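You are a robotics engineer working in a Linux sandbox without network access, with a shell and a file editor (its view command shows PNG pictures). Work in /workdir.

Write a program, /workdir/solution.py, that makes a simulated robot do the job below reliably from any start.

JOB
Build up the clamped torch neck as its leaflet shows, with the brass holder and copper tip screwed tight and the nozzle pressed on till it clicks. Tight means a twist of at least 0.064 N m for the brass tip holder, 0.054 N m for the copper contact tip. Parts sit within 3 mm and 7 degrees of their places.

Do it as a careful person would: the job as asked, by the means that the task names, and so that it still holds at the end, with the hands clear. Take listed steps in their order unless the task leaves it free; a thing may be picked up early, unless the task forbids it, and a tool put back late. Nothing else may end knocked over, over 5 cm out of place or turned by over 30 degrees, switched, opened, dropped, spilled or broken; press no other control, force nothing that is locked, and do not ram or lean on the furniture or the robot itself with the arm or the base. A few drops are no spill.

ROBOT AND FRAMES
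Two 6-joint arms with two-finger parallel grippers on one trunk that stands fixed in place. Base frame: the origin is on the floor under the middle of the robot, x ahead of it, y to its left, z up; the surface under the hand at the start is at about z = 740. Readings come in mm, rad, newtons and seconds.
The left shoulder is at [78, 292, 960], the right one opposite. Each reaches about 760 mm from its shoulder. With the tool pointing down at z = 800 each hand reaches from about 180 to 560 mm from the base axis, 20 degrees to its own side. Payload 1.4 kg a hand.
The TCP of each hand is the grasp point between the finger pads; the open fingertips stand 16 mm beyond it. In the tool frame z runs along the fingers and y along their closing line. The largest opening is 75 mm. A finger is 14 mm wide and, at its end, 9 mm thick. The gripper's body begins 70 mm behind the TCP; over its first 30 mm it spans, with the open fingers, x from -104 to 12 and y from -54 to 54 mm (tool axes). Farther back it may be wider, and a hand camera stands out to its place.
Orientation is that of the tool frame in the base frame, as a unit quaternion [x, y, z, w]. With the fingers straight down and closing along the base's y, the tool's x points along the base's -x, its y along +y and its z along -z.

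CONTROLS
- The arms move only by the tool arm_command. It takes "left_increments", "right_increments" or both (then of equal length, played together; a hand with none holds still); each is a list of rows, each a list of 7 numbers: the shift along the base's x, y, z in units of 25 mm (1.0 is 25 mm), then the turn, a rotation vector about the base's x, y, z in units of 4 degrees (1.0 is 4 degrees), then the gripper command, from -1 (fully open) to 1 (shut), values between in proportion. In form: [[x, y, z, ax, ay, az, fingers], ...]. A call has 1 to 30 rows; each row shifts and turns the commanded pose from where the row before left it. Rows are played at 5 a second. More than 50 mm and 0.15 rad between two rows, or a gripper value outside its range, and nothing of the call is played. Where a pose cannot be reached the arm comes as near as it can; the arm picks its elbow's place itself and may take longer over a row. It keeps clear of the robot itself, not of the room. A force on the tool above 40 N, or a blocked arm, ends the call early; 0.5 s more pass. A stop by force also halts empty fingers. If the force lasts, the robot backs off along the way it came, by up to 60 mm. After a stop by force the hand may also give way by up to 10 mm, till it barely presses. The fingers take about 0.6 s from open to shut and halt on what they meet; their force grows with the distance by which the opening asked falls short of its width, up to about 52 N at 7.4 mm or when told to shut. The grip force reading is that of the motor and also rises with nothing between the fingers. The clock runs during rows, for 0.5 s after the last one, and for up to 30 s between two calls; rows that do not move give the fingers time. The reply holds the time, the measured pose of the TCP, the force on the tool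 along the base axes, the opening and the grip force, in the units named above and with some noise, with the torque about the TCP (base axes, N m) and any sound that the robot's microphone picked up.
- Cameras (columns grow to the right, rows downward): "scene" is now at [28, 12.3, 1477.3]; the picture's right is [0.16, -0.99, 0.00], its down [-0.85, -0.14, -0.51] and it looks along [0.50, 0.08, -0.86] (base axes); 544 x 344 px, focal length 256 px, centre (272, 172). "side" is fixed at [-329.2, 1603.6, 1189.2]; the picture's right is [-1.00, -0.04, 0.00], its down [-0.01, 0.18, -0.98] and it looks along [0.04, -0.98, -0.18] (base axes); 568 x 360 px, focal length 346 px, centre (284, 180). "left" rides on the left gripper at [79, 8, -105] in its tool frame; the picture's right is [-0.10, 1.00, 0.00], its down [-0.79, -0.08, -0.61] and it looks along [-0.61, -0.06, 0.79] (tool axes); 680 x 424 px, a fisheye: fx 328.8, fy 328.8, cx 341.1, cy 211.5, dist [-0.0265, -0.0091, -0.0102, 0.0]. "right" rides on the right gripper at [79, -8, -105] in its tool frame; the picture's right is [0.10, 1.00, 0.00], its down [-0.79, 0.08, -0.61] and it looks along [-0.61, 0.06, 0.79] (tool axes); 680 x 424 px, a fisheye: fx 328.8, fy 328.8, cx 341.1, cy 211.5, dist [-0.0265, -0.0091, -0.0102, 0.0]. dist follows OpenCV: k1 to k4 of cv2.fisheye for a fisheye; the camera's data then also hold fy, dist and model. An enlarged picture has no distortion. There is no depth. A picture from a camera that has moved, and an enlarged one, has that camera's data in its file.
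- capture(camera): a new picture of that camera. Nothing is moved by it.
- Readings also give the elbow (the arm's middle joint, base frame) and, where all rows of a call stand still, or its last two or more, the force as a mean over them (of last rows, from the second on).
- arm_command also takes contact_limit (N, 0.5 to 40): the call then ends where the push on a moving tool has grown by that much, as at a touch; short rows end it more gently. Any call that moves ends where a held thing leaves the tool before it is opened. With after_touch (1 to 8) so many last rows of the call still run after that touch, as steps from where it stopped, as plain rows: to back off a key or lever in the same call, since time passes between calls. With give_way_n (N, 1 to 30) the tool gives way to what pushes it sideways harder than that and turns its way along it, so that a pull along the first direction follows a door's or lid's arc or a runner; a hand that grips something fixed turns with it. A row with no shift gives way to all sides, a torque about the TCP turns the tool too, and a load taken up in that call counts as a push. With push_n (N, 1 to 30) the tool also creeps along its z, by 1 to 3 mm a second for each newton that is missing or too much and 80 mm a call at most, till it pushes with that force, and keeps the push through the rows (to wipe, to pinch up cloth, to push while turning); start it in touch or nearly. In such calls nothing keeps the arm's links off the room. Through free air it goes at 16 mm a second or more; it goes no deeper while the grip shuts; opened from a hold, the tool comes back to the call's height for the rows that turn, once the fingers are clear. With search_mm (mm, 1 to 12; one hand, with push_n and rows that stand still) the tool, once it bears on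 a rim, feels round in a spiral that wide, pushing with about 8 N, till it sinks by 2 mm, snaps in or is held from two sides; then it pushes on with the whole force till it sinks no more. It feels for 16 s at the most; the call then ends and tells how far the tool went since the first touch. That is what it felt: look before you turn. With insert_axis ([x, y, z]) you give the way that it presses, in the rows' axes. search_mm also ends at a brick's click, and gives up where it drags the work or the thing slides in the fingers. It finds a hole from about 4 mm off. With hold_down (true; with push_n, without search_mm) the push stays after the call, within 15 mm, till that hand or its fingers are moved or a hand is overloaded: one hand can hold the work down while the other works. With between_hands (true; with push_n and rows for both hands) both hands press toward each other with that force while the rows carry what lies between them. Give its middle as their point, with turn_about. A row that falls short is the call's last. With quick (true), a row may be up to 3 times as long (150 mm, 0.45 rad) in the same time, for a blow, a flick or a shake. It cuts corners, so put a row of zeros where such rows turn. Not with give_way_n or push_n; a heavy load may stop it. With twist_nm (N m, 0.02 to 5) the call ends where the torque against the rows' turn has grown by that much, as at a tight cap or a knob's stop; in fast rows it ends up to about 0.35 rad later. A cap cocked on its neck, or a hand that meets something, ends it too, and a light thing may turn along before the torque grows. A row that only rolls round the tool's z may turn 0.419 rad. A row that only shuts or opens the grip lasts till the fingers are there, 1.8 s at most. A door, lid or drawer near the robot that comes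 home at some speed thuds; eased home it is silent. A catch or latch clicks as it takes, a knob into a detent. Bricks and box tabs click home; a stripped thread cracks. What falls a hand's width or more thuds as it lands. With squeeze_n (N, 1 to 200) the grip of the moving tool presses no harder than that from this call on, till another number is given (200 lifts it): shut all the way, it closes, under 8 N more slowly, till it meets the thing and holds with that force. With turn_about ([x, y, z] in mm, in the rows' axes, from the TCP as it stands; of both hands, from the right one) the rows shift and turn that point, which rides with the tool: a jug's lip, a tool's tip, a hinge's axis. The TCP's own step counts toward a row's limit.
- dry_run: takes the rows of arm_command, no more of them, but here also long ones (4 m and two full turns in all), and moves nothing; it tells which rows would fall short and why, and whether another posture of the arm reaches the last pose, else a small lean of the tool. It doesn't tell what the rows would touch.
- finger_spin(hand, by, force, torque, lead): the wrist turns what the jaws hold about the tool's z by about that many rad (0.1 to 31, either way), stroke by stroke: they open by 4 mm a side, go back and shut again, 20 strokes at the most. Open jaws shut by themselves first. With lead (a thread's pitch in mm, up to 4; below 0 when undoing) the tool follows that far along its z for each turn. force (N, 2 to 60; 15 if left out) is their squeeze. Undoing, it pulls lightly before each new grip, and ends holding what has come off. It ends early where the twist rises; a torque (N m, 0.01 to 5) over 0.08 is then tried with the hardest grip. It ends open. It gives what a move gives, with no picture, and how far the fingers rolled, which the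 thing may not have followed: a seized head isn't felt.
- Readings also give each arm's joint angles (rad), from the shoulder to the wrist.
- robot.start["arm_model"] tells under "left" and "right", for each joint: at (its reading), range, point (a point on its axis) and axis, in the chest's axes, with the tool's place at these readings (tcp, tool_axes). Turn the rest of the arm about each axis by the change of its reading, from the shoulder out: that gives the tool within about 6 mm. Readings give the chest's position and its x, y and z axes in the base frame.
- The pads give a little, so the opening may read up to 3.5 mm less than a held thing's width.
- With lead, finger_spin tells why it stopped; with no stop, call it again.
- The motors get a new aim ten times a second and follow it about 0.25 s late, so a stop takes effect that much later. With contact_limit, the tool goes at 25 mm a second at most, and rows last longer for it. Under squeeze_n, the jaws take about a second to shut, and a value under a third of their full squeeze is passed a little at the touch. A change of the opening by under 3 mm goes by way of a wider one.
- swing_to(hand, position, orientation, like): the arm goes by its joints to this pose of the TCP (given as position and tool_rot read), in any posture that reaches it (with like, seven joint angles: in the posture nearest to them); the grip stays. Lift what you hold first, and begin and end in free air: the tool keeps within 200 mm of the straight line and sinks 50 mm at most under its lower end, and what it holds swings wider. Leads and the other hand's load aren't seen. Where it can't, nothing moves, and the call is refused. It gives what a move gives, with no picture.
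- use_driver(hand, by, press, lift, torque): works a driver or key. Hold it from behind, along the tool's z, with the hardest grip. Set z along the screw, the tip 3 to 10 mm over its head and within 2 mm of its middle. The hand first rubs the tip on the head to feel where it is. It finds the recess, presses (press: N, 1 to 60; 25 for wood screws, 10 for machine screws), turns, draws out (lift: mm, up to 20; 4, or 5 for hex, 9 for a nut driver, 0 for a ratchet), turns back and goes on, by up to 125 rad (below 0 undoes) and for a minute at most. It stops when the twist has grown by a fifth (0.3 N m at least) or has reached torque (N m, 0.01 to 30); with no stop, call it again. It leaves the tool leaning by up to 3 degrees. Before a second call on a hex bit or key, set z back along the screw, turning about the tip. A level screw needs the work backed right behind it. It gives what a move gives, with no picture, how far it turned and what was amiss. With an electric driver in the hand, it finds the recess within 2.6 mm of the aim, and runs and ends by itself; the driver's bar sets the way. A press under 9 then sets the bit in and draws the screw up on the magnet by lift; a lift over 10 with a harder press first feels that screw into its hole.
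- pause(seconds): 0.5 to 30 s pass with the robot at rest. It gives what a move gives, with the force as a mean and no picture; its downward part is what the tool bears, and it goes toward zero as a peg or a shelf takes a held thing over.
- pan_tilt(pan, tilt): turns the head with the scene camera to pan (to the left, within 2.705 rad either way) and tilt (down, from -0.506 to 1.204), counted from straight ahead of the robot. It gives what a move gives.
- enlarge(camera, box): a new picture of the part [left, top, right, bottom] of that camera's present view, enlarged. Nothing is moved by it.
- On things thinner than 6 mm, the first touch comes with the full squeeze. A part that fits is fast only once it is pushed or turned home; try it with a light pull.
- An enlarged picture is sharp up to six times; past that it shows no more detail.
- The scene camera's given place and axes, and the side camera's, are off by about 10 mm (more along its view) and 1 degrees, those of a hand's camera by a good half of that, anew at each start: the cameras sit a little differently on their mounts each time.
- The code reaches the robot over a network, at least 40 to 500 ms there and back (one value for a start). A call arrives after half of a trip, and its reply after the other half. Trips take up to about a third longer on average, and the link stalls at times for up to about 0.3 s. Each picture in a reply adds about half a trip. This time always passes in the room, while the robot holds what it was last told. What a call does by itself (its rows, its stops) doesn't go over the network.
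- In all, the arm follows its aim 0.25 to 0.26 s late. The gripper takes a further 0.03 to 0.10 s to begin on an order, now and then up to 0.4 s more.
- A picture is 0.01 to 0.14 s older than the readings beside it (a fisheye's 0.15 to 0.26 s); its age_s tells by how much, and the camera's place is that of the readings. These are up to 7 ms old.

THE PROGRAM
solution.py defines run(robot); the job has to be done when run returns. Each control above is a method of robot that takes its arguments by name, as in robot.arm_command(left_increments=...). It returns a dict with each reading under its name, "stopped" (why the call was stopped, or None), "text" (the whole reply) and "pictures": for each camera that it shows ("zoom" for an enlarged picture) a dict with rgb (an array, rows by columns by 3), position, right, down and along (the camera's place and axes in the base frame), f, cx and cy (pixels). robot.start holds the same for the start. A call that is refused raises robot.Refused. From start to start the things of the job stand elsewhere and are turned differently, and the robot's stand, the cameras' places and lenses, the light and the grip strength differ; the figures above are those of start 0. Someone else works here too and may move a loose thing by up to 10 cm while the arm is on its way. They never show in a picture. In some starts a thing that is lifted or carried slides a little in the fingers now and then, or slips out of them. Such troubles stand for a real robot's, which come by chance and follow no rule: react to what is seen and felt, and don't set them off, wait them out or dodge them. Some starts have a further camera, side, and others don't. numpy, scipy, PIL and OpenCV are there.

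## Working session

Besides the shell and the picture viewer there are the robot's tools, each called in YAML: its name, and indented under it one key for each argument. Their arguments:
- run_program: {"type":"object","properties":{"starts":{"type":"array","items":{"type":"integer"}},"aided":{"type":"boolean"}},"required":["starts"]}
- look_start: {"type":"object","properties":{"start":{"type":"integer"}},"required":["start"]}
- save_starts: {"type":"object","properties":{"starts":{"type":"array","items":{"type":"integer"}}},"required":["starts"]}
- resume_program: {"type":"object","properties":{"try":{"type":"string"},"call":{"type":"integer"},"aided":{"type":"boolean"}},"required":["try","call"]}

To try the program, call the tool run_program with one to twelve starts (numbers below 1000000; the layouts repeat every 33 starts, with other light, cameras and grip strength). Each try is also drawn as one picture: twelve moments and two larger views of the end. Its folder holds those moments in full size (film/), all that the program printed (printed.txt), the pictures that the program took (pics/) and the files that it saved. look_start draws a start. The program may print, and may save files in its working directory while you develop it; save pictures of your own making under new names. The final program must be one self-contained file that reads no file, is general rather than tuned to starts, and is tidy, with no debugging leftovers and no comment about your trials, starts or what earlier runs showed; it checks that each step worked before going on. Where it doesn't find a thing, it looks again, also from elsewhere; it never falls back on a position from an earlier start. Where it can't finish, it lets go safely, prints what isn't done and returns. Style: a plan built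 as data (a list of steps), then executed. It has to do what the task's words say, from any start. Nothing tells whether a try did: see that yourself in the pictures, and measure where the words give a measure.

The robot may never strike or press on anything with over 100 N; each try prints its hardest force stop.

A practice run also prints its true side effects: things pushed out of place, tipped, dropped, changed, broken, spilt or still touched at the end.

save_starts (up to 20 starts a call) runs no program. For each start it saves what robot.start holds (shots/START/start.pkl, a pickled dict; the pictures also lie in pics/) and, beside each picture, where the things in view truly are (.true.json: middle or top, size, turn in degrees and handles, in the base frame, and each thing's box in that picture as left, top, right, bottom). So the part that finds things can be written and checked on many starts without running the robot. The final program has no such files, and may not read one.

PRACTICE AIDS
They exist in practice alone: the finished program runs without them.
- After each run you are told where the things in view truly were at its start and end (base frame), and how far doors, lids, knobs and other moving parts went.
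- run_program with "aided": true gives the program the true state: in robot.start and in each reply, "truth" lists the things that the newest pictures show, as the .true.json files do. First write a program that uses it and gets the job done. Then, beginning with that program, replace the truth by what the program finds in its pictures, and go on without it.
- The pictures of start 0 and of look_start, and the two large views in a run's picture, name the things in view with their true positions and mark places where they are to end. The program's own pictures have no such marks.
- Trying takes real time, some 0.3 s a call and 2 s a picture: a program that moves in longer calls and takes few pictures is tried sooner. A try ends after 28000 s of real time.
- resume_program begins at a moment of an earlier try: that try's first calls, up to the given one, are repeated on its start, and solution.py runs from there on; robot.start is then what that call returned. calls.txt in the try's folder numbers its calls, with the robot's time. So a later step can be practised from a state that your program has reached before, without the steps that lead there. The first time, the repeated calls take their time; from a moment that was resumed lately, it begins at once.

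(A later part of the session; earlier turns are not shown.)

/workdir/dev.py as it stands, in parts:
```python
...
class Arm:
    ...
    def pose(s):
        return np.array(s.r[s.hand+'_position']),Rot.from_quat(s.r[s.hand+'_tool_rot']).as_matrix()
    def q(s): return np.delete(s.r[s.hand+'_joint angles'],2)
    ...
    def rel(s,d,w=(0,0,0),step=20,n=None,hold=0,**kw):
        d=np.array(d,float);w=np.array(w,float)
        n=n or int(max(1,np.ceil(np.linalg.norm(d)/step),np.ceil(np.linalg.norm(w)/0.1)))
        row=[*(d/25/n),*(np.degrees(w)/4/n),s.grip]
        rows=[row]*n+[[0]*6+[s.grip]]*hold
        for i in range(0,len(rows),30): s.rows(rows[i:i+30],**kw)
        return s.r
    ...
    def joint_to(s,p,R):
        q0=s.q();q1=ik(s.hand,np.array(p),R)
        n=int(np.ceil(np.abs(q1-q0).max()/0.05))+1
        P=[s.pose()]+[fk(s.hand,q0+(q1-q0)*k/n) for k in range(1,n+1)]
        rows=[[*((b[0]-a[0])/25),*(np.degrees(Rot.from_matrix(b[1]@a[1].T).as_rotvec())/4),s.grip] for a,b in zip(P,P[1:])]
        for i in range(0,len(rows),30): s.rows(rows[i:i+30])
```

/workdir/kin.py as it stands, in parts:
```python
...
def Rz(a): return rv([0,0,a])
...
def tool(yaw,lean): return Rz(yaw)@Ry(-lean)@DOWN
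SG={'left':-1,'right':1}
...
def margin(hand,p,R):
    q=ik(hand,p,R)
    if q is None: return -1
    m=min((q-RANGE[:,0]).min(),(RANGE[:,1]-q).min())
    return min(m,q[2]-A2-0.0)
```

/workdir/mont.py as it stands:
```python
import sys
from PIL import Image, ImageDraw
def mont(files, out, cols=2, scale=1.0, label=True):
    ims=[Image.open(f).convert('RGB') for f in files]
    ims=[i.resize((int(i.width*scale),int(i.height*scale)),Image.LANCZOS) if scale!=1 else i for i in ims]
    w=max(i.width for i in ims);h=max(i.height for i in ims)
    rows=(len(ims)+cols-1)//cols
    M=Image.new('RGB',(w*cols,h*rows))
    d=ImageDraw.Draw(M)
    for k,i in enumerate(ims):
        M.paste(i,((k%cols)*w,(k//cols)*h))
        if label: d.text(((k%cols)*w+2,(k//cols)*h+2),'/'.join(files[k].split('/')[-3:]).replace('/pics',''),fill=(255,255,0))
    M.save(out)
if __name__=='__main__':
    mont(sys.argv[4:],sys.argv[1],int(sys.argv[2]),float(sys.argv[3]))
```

View /workdir/v/a.png

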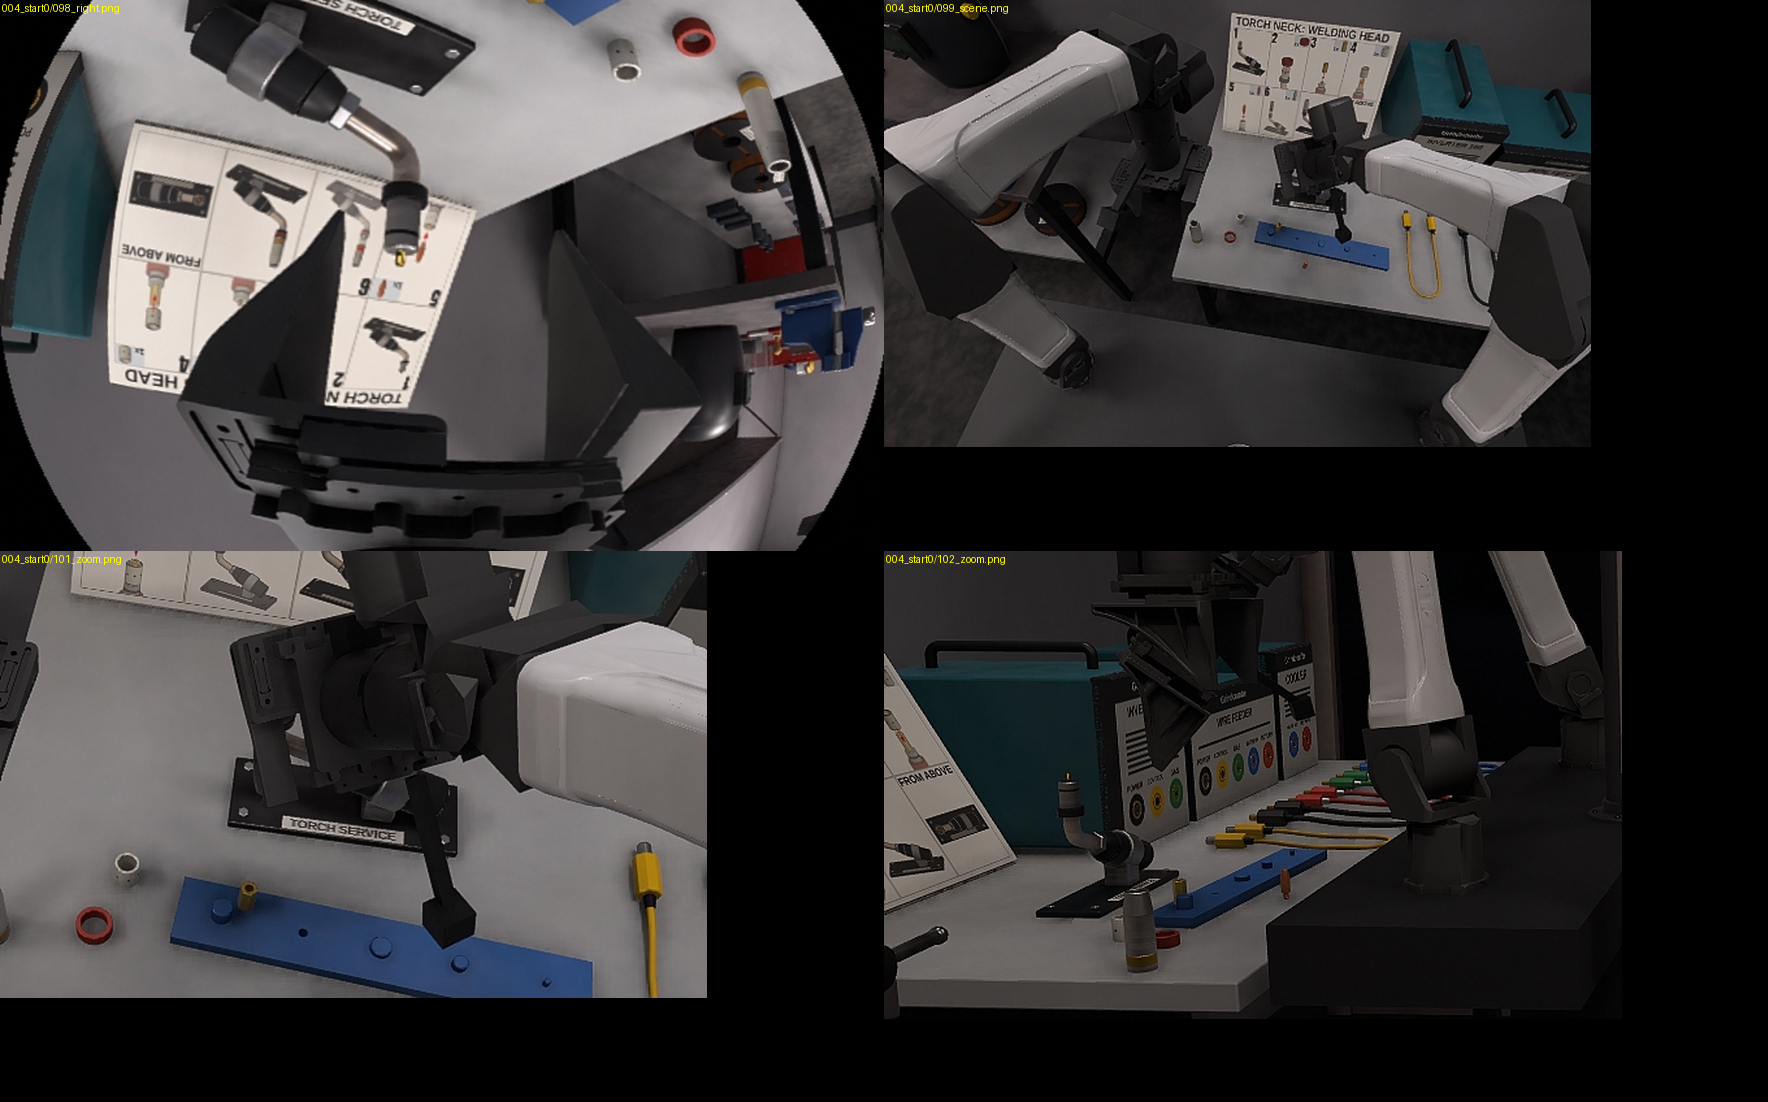

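```bash
cd /workdir
cat >> dev.py <<'EOF'
CAMP={'left':np.array([79,8,-105.]),'right':np.array([79,-8,-105.])}
def camrot(hand):
    s=SG[hand]
    M=np.array([[0.0995*s,0.995,0],[-0.79,0.079*s,-0.609],[-0.606,0.0606*s,0.793]]).T
    return Rot.from_matrix(M).as_matrix()
def fishpix(A,X):
    p,R=A.pose();c=p+R@CAMP[A.hand];x=(R@camrot(A.hand)).T@(np.array(X)-c)
    r=np.hypot(x[0],x[1]);t=np.arctan2(r,x[2]);td=t*(1-0.0265*t**2-0.0091*t**4-0.0102*t**6)
    return np.array([341.1,211.5])+328.8*td*x[:2]/r
LOG=[]
def zoom(A,uv,w,h=None,tag=''):
    h=h or w
    u=np.clip(uv[0],w/2,680-w/2);v=np.clip(uv[1],h/2,424-h/2)
    r=A.robot.enlarge(camera=A.hand,box=[int(u-w/2),int(v-h/2),int(u+w/2),int(v+h/2)])
    p=r['pictures']['zoom']
    LOG.append(dict(pic=p,hand=A.hand,q=A.q(),pose=A.pose(),tag=tag,truth=r.get('truth'),gap=A.r[A.hand+'_finger_gap']))
    return p
def dump(): pickle.dump(LOG,open('log.pkl','wb'))
EOF
cat > solution.py <<'EOF'
import sys; sys.path.insert(0,'/workdir')
from dev import *
def run(robot):
    A=Arm(robot,'right')
    N=np.array([558,-25,880.])
    for p,yaw,lean in (((490,-60,915),30,35),((520,-70,890),60,50),((490,-30,920),0,45),((470,-70,940),30,20)):
        A.joint_to(p,tool(np.radians(yaw),np.radians(lean)))
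        zoom(A,fishpix(A,N),170,tag='neck')
    print(LOG[-1]['truth'][0])
    for X in ((443,-22,765),(357,-93,757),(459,75,752),(408,93,746),(393,172,778)):
        X=np.array(X,float);az=np.arctan2(X[1]+300,X[0]-60)
        R=tool(az,np.radians(35))
        A.joint_to(X+[0,0,120]-Rz(az)@[60,0,0],R)
        A.joint_to(X+[0,0,60]-Rz(az)@[70,0,0],R)
        zoom(A,fishpix(A,X),170,tag='part')
        A.rel([0,0,60])
    dump()
EOF
cat > last.sh <<'EOF'
ls -d /workdir/runs/* | tail -${1:-1}
EOF
```

```text
(no output)
```

run_program:
  starts: [0]
  aided: true

```text
start 0: the program ran to its end; ended at 49 s after 28 calls; force stops 0; side effects: none; picture: runs/005_start0/film.png
truly, at the start (base frame, mm): insulator ring middle [408.0, 93.0, 746.0], turned -136.0 degrees; gas diffuser middle [459.0, 75.0, 752.0], turned -45.0 degrees; brass tip holder middle [443.0, -22.0, 765.0], turned -133.0 degrees; copper contact tip middle [357.0, -93.0, 757.0], turned 73.0 degrees; conical nozzle middle [393.0, 172.0, 778.0], turned 147.0 degrees; yellow control lead middle [407.0, -370.0, 745.0]; blue peg board middle [421.0, -129.0, 753.0], turned -94.0 degrees; yellow plug middle [523.0, -340.0, 749.0], turned -90.0 degrees; black power lead middle [408.0, -505.0, 746.0]; yellow plug middle [523.0, -400.0, 749.0], turned -90.0 degrees; black plug middle [523.0, -475.0, 751.0], turned -90.0 degrees; black plug middle [523.0, -535.0, 751.0], turned -90.0 degrees
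truly, at the end (base frame, mm): insulator ring middle [408.0, 93.0, 746.0], turned -136.0 degrees; gas diffuser middle [459.0, 75.0, 752.0], turned -45.0 degrees; brass tip holder middle [443.0, -22.0, 765.0], turned -133.0 degrees; copper contact tip middle [357.0, -93.0, 757.0], turned 73.0 degrees; conical nozzle middle [393.0, 172.0, 778.0], turned 147.0 degrees; blue peg board middle [421.0, -129.0, 753.0], turned -94.0 degrees
{'name': 'insulator ring', 'centre': [408.0, 93.0, 746.0], 'size': [29.0, 29.0, 12.0], 'yaw': -136.0, 'tilt': 0, 'foot_top_z': [740.0, 752.0]}
  ! right hand out of reach, approached as far as the arm can: row 4 (row 4: the arm would meet the other arm; short by 3.0 mm and 0.0 rad)
  ! right hand out of reach, approached as far as the arm can: row 1 (row 1: the arm would meet the other arm; short by 12.0 mm and 0.017 rad)
```

```bash
cd /workdir; D=$(sh last.sh); python3 mont.py v/a.png 3 0.8 $(ls $D/pics/*.png | grep -v 000_ | grep -v _side)
```

```text
(no output)
```

View /workdir/v/a.png

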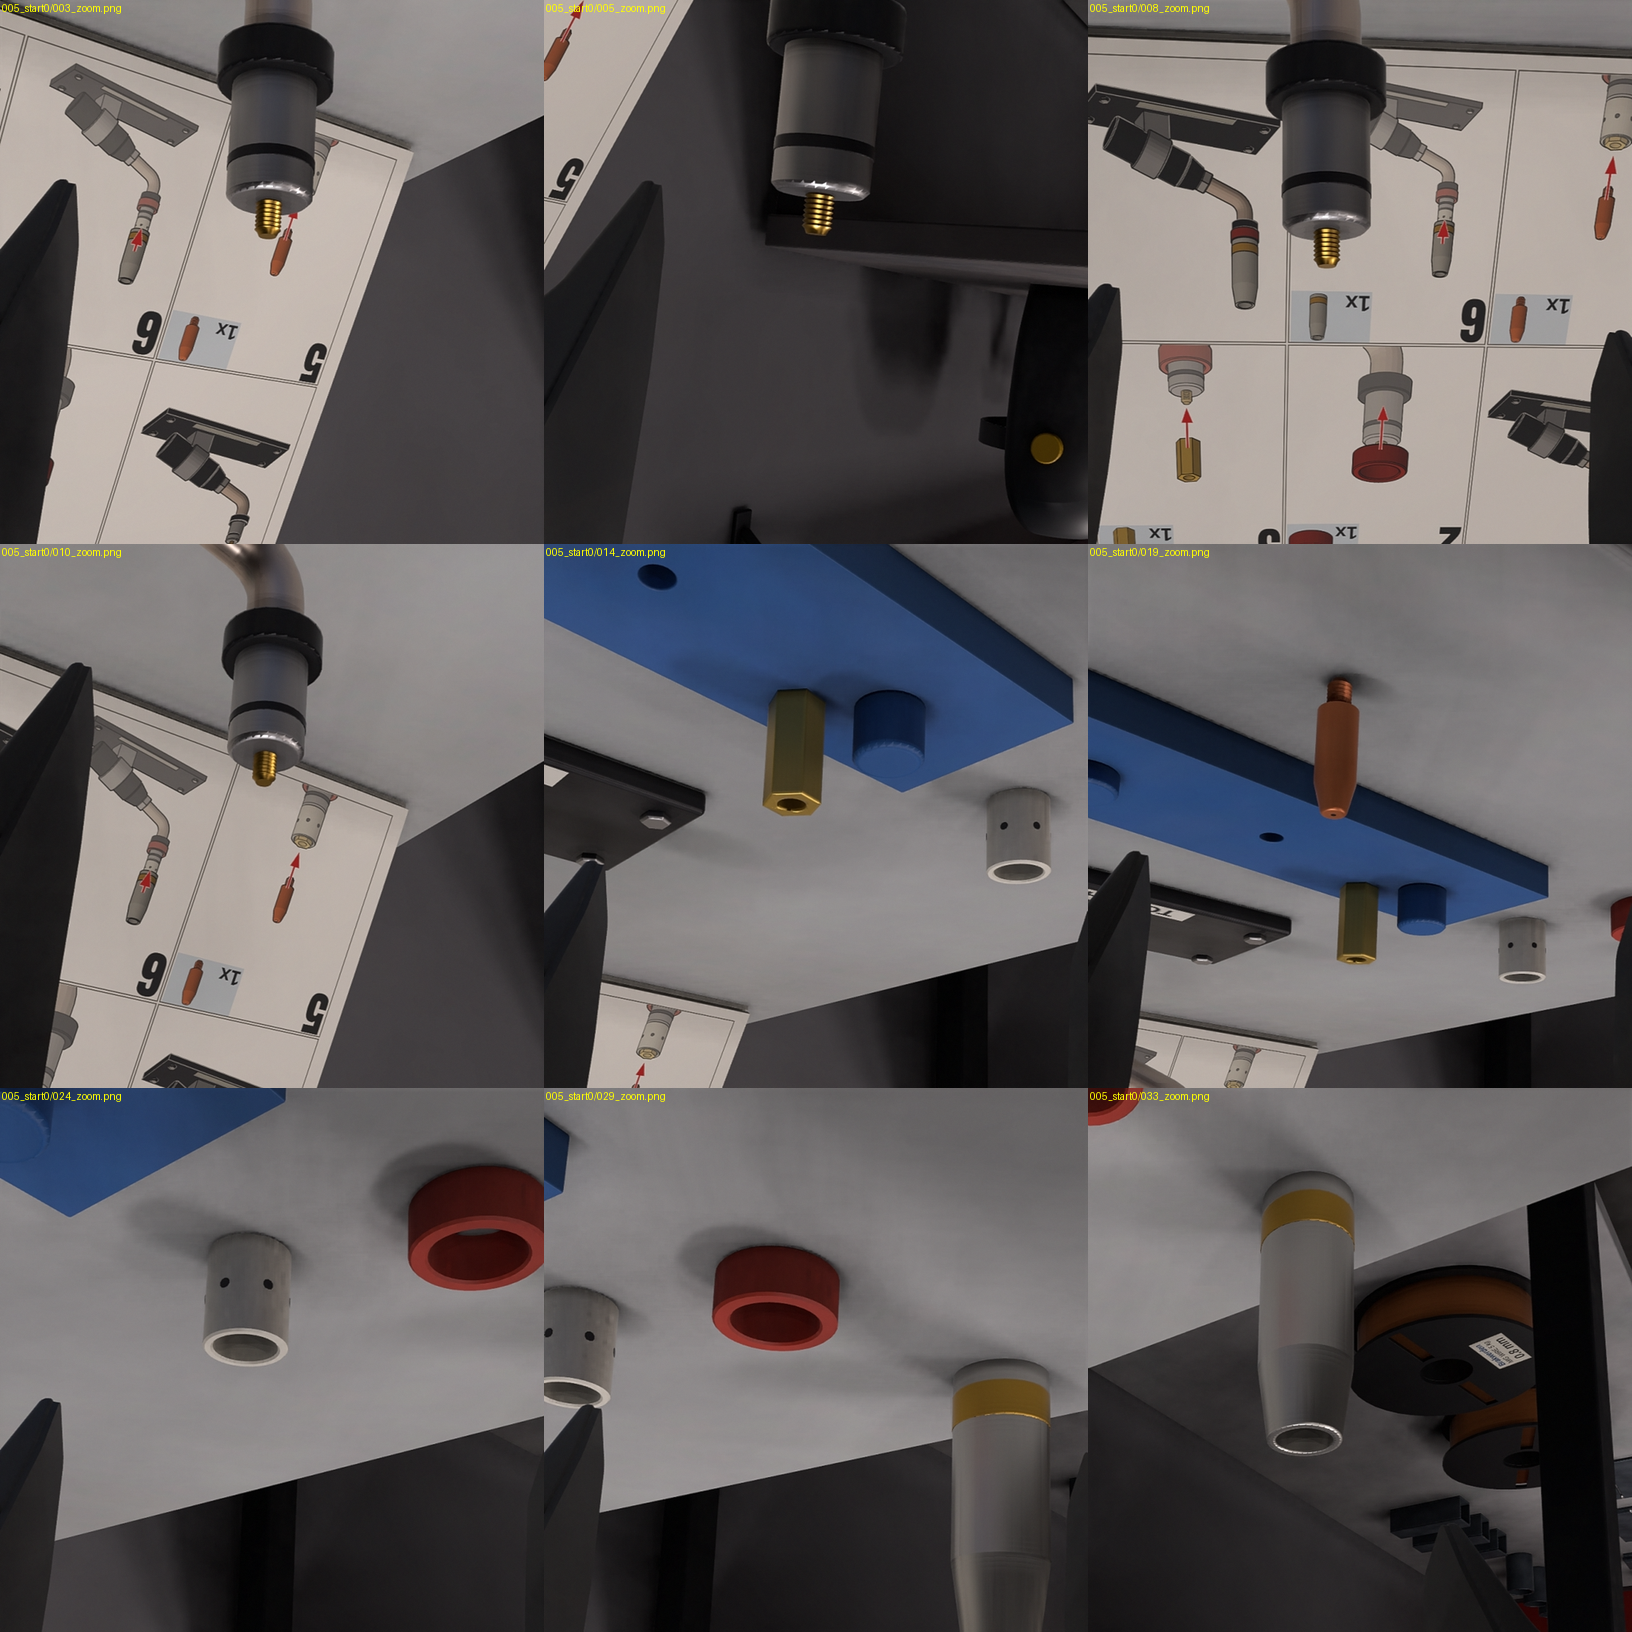

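```bash
cd /workdir; python3 - <<'EOF'
from PIL import Image
D='runs/005_start0/pics/'
def c(n,box,s):
    i=Image.open(D+n+'_zoom.png').crop(box).rotate(180);return i.resize((i.width*s,i.height*s),Image.BICUBIC)
ims=[c('008',(200,30,400,350),3),c('005',(260,0,470,320),3),c('019',(260,150,370,360),4)]
M=Image.new('RGB',(sum(i.width for i in ims),960));x=0
for i in ims: M.paste(i,(x,0));x+=i.width
M.save('v/a.png')
EOF
```

```text
(no output)
```

View /workdir/v/a.png

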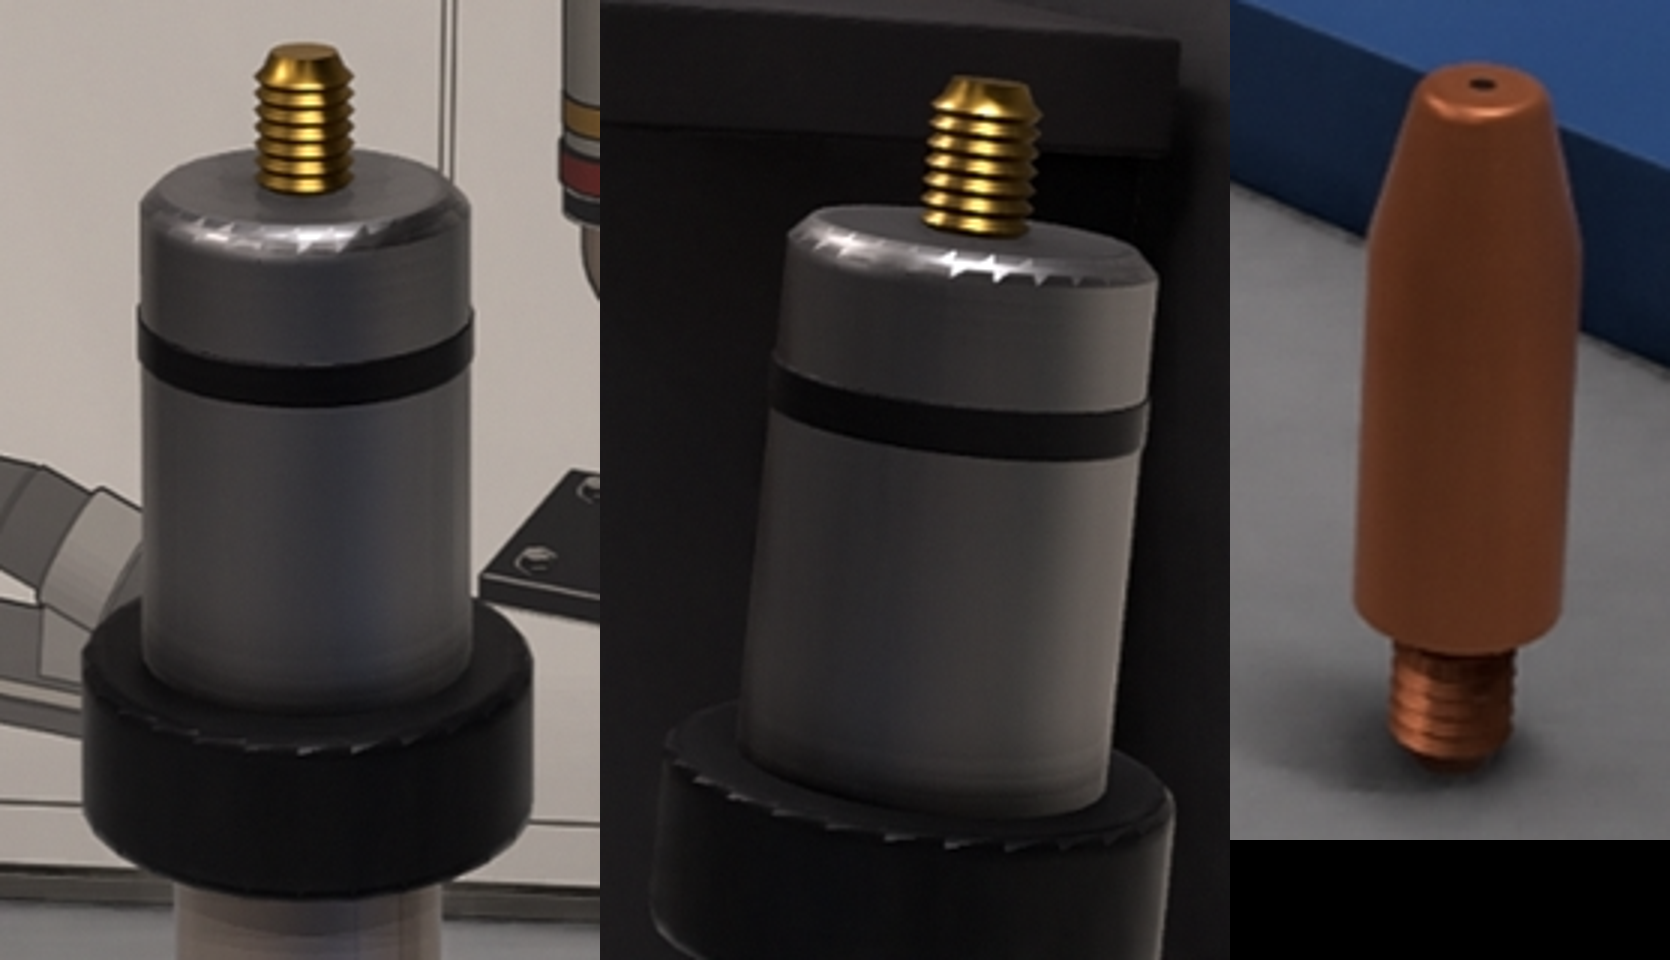

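```bash
cd /workdir; cat > vis.py <<'EOF'
import numpy as np, cv2
from scipy.spatial.transform import Rotation as Rot
from scipy.ndimage import map_coordinates
def unit(v): v=np.asarray(v,float); return v/np.linalg.norm(v,axis=-1,keepdims=True)
def rv(v): return cv2.Rodrigues(np.asarray(v,float))[0]
def swing(a,b):
    c=np.cross(a,b);s=np.linalg.norm(c)
    if s<1e-9: return np.eye(3) if np.dot(a,b)>0 else np.diag([1.,-1,-1])
    return rv(c/s*np.arctan2(s,np.dot(a,b)))
class View:
    def __init__(s,pic,R=None,t=None):
        s.rgb=np.asarray(pic['rgb']);s.f=pic['f'];s.c=np.array([pic['cx'],pic['cy']])-0.5
        s.R=Rot.from_matrix(np.array([pic['right'],pic['down'],pic['along']]).T).as_matrix() if R is None else R
        s.t=np.array(pic['position'],float) if t is None else t
        g=np.log(cv2.GaussianBlur(s.rgb.astype(np.float32),(0,0),1.0)+25)
        s.gx=cv2.Sobel(g,-1,1,0)/8;s.gy=cv2.Sobel(g,-1,0,1)/8
    def project(s,X):
        x=(X-s.t)@s.R
        return s.c+s.f*x[...,:2]/x[...,2:]
    def ray(s,uv):
        uv=np.asarray(uv,float)
        return unit(np.concatenate([(uv-s.c)/s.f,np.ones(uv.shape[:-1]+(1,))],-1)@s.R.T)
    def across(s,uv,n):
        m=uv.astype(np.float32)
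        gx=cv2.remap(s.gx,m[...,0],m[...,1],cv2.INTER_LINEAR);gy=cv2.remap(s.gy,m[...,0],m[...,1],cv2.INTER_LINEAR)
        return gx*n[...,:1]+gy*n[...,1:]
class Lathe:
    def __init__(s,outer,rims,bore=0):
        s.outer=np.array(outer,float);s.rims=rims;s.bore=bore
    def hidden(s,P,C):
        d=unit(C-P);t=np.geomspace(0.25,90,40)
        Q=P[:,None]+t[:,None]*d[:,None]
        r=np.hypot(Q[...,0],Q[...,1]);R=np.interp(Q[...,2],s.outer[:,0],s.outer[:,1],0,0)
        return ((r<R-0.08)&(r>s.bore+0.08)).any(1)
    def edges(s,C,step=1.0):
        rho=np.hypot(C[0],C[1]);fc=np.arctan2(C[1],C[0]);P=[];T=[];I=[]
        for k,((z0,r0),(z1,r1)) in enumerate(zip(s.outer,s.outer[1:])):
            if z1-z0<1.6: continue
            c=(r0+(C[2]-z0)*(r1-r0)/(z1-z0))/rho
            if abs(c)>0.98: continue
            n=max(2,int((z1-z0)/step));u=(np.arange(n)+.5)/n
            for f in (fc+np.arccos(c),fc-np.arccos(c)):
                a=np.array([r0*np.cos(f),r0*np.sin(f),z0]);b=np.array([r1*np.cos(f),r1*np.sin(f),z1])
                P.append(a+u[:,None]*(b-a));T.append(np.tile(unit(b-a),(n,1)));I+=[k]*n
        for k,(z,r) in enumerate(s.rims):
            n=max(12,int(2*np.pi*r/step));f=fc+(np.arange(n)+.5)*2*np.pi/n
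            P.append(np.c_[r*np.cos(f),r*np.sin(f),np.full(n,z)]);T.append(np.c_[-np.sin(f),np.cos(f),0*f]);I+=[100+k]*n
        P=np.vstack(P);T=np.vstack(T);ok=~s.hidden(P,C)
        return P[ok],T[ok],np.array(I)[ok]
def outline(view,shape,p,R,step=1.0):
    P,T,I=shape.edges((view.t-p)@R,step)
    X=P@R.T+p;uv=view.project(X);d=unit(view.project(X+0.01*T@R.T)-uv)
    return P,uv,np.c_[-d[:,1],d[:,0]],I
def offsets(view,uv,n,reach):
    s=np.arange(-reach,reach+.01,.5);t=np.c_[n[:,1],-n[:,0]]
    g=sum(view.across(uv[:,None]+s[:,None]*n[:,None]+k*t[:,None],n[:,None]) for k in(-1.5,0,1.5))/3
    g=np.linalg.norm(g,axis=-1)
    peak=np.zeros_like(g,bool);peak[:,1:-1]=(g[:,1:-1]>=g[:,:-2])&(g[:,1:-1]>g[:,2:])
    sc=np.where(peak,np.minimum(g,0.06)*np.exp(-0.5*(s/(0.7*reach))**2),0)
    k=np.clip(sc.argmax(1),1,len(s)-2);i=np.arange(len(k))
    a,b,c=g[i,k-1],g[i,k],g[i,k+1]
    d=s[k]+0.5*np.clip(0.5*(a-c)/np.minimum(a-2*b+c,-1e-9),-1,1)
    return d,np.where(sc.max(1)>0,np.clip((b-0.008)/0.03,0,1),0)
def fit(view,shape,p,R,reaches=(10,6,4,3,2,2),tilt_sd=0.1,step=0.7):
    p=np.array(p,float);z0=R[:,2].copy()
    for reach in reaches:
        P,uv,n,I=outline(view,shape,p,R,step)
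        d,w=offsets(view,uv,n,reach)
        X=P@R.T;J=[]
        for k in range(5):
            dX=np.eye(3)[k] if k<3 else np.cross(R[:,k-3],X)
            J.append(((view.project(X+p+1e-3*dX)-uv)*n).sum(1)/1e-3)
        J=np.array(J).T;x=np.zeros(5)
        e=np.cross(R[:,2],z0)@R[:,:2]
        for it in range(6):
            r=d-J@x;W=w/(1+(r/(0.25*reach if it<3 else max(.4,.12*reach)))**2)**2
            H=J.T@(W[:,None]*J)+np.diag([1e-2]*3+[1/tilt_sd**2]*2)
            x=np.linalg.solve(H,J.T@(W*d)+np.r_[0,0,0,e/tilt_sd**2])
        p=p+x[:3];R=rv(R[:,:2]@x[3:])@R
    r=d-J@x
    return p,R,dict(score=np.mean(w*(abs(r)<1)),r=r,w=w,I=I,uv=uv,n=n,cov=np.linalg.inv(H))
def search(view,shape,p,R,radius=150,depths=(0.8,0.85,0.9,0.95,1,1.05,1.1,1.16,1.23),k=3,top=3):
    g=np.log(cv2.resize(view.rgb.astype(np.float32),None,fx=1/k,fy=1/k,interpolation=cv2.INTER_AREA)+25)
    gx=cv2.Sobel(g,-1,1,0)/8;gy=cv2.Sobel(g,-1,0,1)/8
    a,b,c=(gx*gx).sum(-1),(gy*gy).sum(-1),(gx*gy).sum(-1);m=a+b+0.025**2
    F=np.dstack([(a-b)/m,2*c/m]).astype(np.float32)
    out=[];rad=int(radius/k)
    for s in depths:
        q=view.t+(p-view.t)*s
        P,uv,n,I=outline(view,shape,q,R,1.0)
        ij=np.round((uv+.5)/k-.5).astype(int);lo=ij.min(0);sz=ij.max(0)-lo+1
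        T=np.zeros((sz[1],sz[0],2),np.float32)
        np.add.at(T,(ij[:,1]-lo[1],ij[:,0]-lo[0]),np.c_[n[:,0]**2-n[:,1]**2,2*n[:,0]*n[:,1]])
        W=cv2.warpAffine(F,np.float32([[1,0,rad-lo[0]],[0,1,rad-lo[1]]]),tuple(int(v) for v in sz+2*rad))
        S=cv2.matchTemplate(W,T,cv2.TM_CCORR)/len(P)
        _,v,_,loc=cv2.minMaxLoc(S)
        out.append((v,view.t+view.ray(view.project(q)+(np.array(loc)-rad)*k)*np.linalg.norm(q-view.t)))
    out.sort(key=lambda x:-x[0])
    return out[:top]
def draw(view,items,zoom=1):
    im=cv2.resize(view.rgb,None,fx=zoom,fy=zoom,interpolation=cv2.INTER_CUBIC).copy()
    for info in items:
        for uv,r,w in zip(info['uv'],info['r'],info['w']):
            u,v=np.round((uv+.5)*zoom-.5).astype(int)
            cv2.circle(im,(int(u),int(v)),1,(0,255,0) if abs(r)<1 and w>.3 else (255,0,255),-1)
    return im
def neck(L=28,rc=13.5,b0=7,b1=9.5,hc=10,st=8,ch=1.2):
    return Lathe([(-L-hc,rc-.8),(-L-hc+.8,rc),(-L-.8,rc),(-L,rc-.8),(-L+.001,10),(-ch,10),(0,10-ch),(.001,2.75),(st-1.5,2.75),(st,2)],
       [(-L-hc+.8,rc),(-L,10),(-b1,10.1),(-b0,10.1),(0,10-ch),(st,2)])
EOF
cat > t1.py <<'EOF'
from vis import *
import pickle
from PIL import Image
np.set_printoptions(precision=2,suppress=True,linewidth=170)
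L=pickle.load(open('runs/005_start0/log.pkl','rb'))
ims=[]
sh=neck()
for e in L[:4]:
    v=View(e['pic'])
    c=search(v,sh,np.array([558,-25,870.]),np.eye(3),radius=250)
    best=max((fit(v,sh,p,np.eye(3)) for s,p in c),key=lambda x:x[2]['score'])
    p,R,info=best
    print([round(s,2) for s,_ in c],p,np.degrees(R[:2,2]),round(info['score'],2),np.linalg.norm(p-v.t))
    print('   ',{int(k):round(float(np.median(info['r'][info['I']==k])),1) for k in set(info['I'])})
    u=v.project(p-[0,0,15]).astype(int)*2
    ims.append(np.array(Image.fromarray(draw(v,[info],2)).crop((u[0]-220,u[1]-350,u[0]+220,u[1]+350)))[::-1,::-1])
Image.fromarray(np.hstack(ims)).save('v/a.png')
EOF
python3 t1.py
```

```text
[0.72, 0.71, 0.54] [561.96 -24.69 860.2 ] [1.66 2.33] 0.76 226.21324881243646
    {1: -0.0, 100: 0.1, 4: 0.2, 101: -0.0, 7: -0.5, 102: -0.1, 103: 0.1, 104: -0.1, 105: -1.0}
[0.64, 0.59, 0.53] [563.58 -18.73 862.69] [ 1.2  -0.21] 0.6 199.0182889360892
    {1: 1.2, 100: -1.5, 4: -0.0, 101: 0.4, 7: 0.2, 102: -0.1, 103: 0.0, 104: -0.0, 105: -1.0}
[0.58, 0.49, 0.45] [567.22 -30.83 864.65] [1.2  4.02] 0.72 219.59084890911703
    {1: 0.2, 100: 0.0, 4: -0.2, 101: 0.1, 7: -0.4, 102: -0.1, 103: 0.1, 104: 0.1, 105: -1.1}
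[0.78, 0.65, 0.61] [558.82 -28.35 863.22] [2.1  2.23] 0.82 254.9968277725539
    {1: -0.0, 100: 0.0, 4: 0.1, 101: -0.0, 7: 0.4, 102: -0.1, 103: 0.2, 104: 0.0, 105: 0.5}
```

View /workdir/v/a.png

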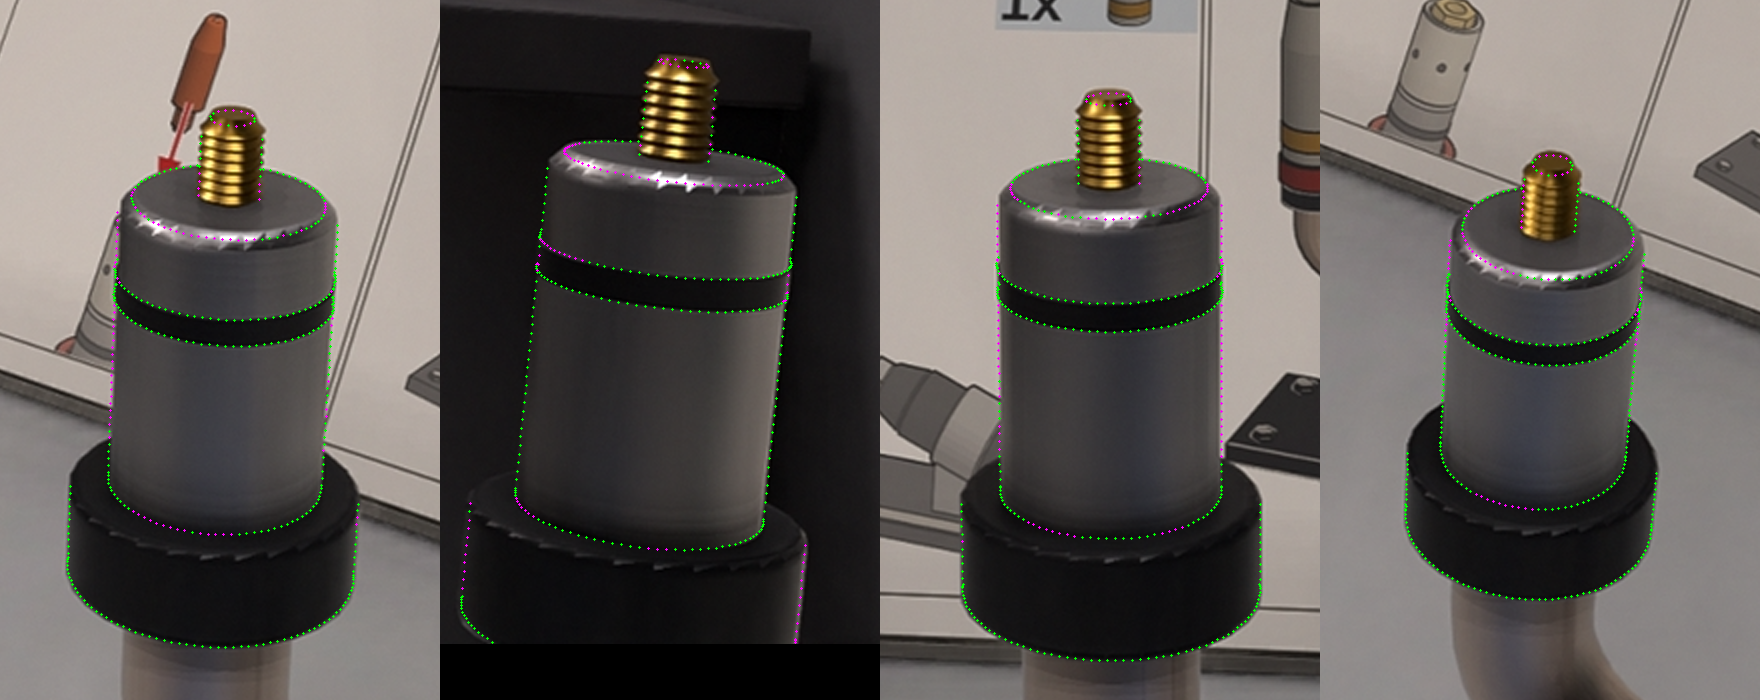

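```bash
cd /workdir; python3 - <<'EOF'
import re
s=open('vis.py').read()
s=s.replace("""        g=np.log(cv2.GaussianBlur(s.rgb.astype(np.float32),(0,0),1.0)+25)
        s.gx=cv2.Sobel(g,-1,1,0)/8;s.gy=cv2.Sobel(g,-1,0,1)/8""","""        g=cv2.GaussianBlur(s.rgb.astype(np.float32),(0,0),1.0)
        s.gx=cv2.Sobel(g,-1,1,0)/8;s.gy=cv2.Sobel(g,-1,0,1)/8
        s.level=cv2.GaussianBlur(g.mean(-1),(0,0),3)+25""")
s=s.replace("""    g=np.linalg.norm(g,axis=-1)
""","""    g=np.linalg.norm(g,axis=-1)/map_coordinates(view.level,uv.T[::-1],order=0,mode='nearest')[:,None]
""")
open('vis.py','w').write(s)
EOF
python3 t1.py
cat > solution.py <<'EOF'
import sys; sys.path.insert(0,'/workdir')
from dev import *
from vis import *
def run(robot):
    rng=np.random.default_rng(0)
    arms={h:Arm(robot,h) for h in ('left','right')}
    def park(h):
        A=arms[h];A.rel([0,0,0]);A.joint_to([270,-480*SG[h],1000],tool(-0.6*SG[h],0.3))
    park('left');park('right')
    for h in ('right','left'):
        A=arms[h];N=np.array([562,-25,863.]);sh=neck()
        az=np.arctan2(N[1]+300*SG[h],N[0]-60)
        n=0;first=True
        while n<30:
            yaw=az+np.radians(rng.uniform(-60,60));R=tool(yaw,np.radians(rng.uniform(10,55)))@rv(np.radians([rng.uniform(-10,10),0,0]))
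            c=R@CAMP[h];d=-c/np.linalg.norm(c)
            p=N-[0,0,15]-d*rng.uniform(40,130)+rng.uniform(-10,10,3)
            p[2]=max(p[2],903)
            if margin(h,p,R)<0.1: continue
            n+=1
            A.joint_to(p,R)
            uv=fishpix(A,N-[0,0,15])
            v=View(zoom(A,uv,150 if first else 120,tag='neck'))
            c=search(v,sh,N,np.eye(3),radius=250)
            q,Rq,info=max((fit(v,sh,q,np.eye(3)) for s,q in c),key=lambda x:x[2]['score'])
            LOG[-1]['fit']=(q,Rq,info['score'])
            print(h,A.q(),q,np.degrees(Rq[:2,2]),round(info['score'],2))
            if info['score']>0.6: N=0.5*(N+q);first=False
            zoom(A,(340,170),460,330,tag='wide')
        park(h)
    dump()
EOF
```

```text
[0.72, 0.71, 0.54] [561.3  -25.01 860.57] [1.59 2.35] 0.75 225.399634800193
    {1: -0.0, 100: 0.1, 4: 0.2, 101: -0.5, 7: -0.3, 102: 0.1, 103: -0.1, 104: -0.1, 105: -1.0}
[0.64, 0.59, 0.53] [567.41 -12.76 860.65] [2.31 2.52] 0.56 206.36646875704403
    {1: 0.4, 100: -1.5, 4: -0.5, 101: -1.0, 7: 0.2, 102: 0.1, 103: -0.2, 104: 0.1, 105: -0.4}
[0.58, 0.49, 0.45] [566.8  -30.81 864.8 ] [1.02 4.13] 0.78 219.14487306169661
    {1: 0.1, 100: 0.1, 4: -0.2, 101: -0.1, 7: 0.1, 102: 0.1, 103: -0.1, 104: 0.0, 105: -1.0}
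[0.78, 0.65, 0.61] [558.25 -28.66 863.72] [2.05 2.2 ] 0.8 254.18208669802712
    {1: 0.0, 100: 0.2, 4: -0.1, 101: -0.4, 7: 0.6, 102: 0.1, 103: -0.1, 104: -0.1, 105: 0.1}
```

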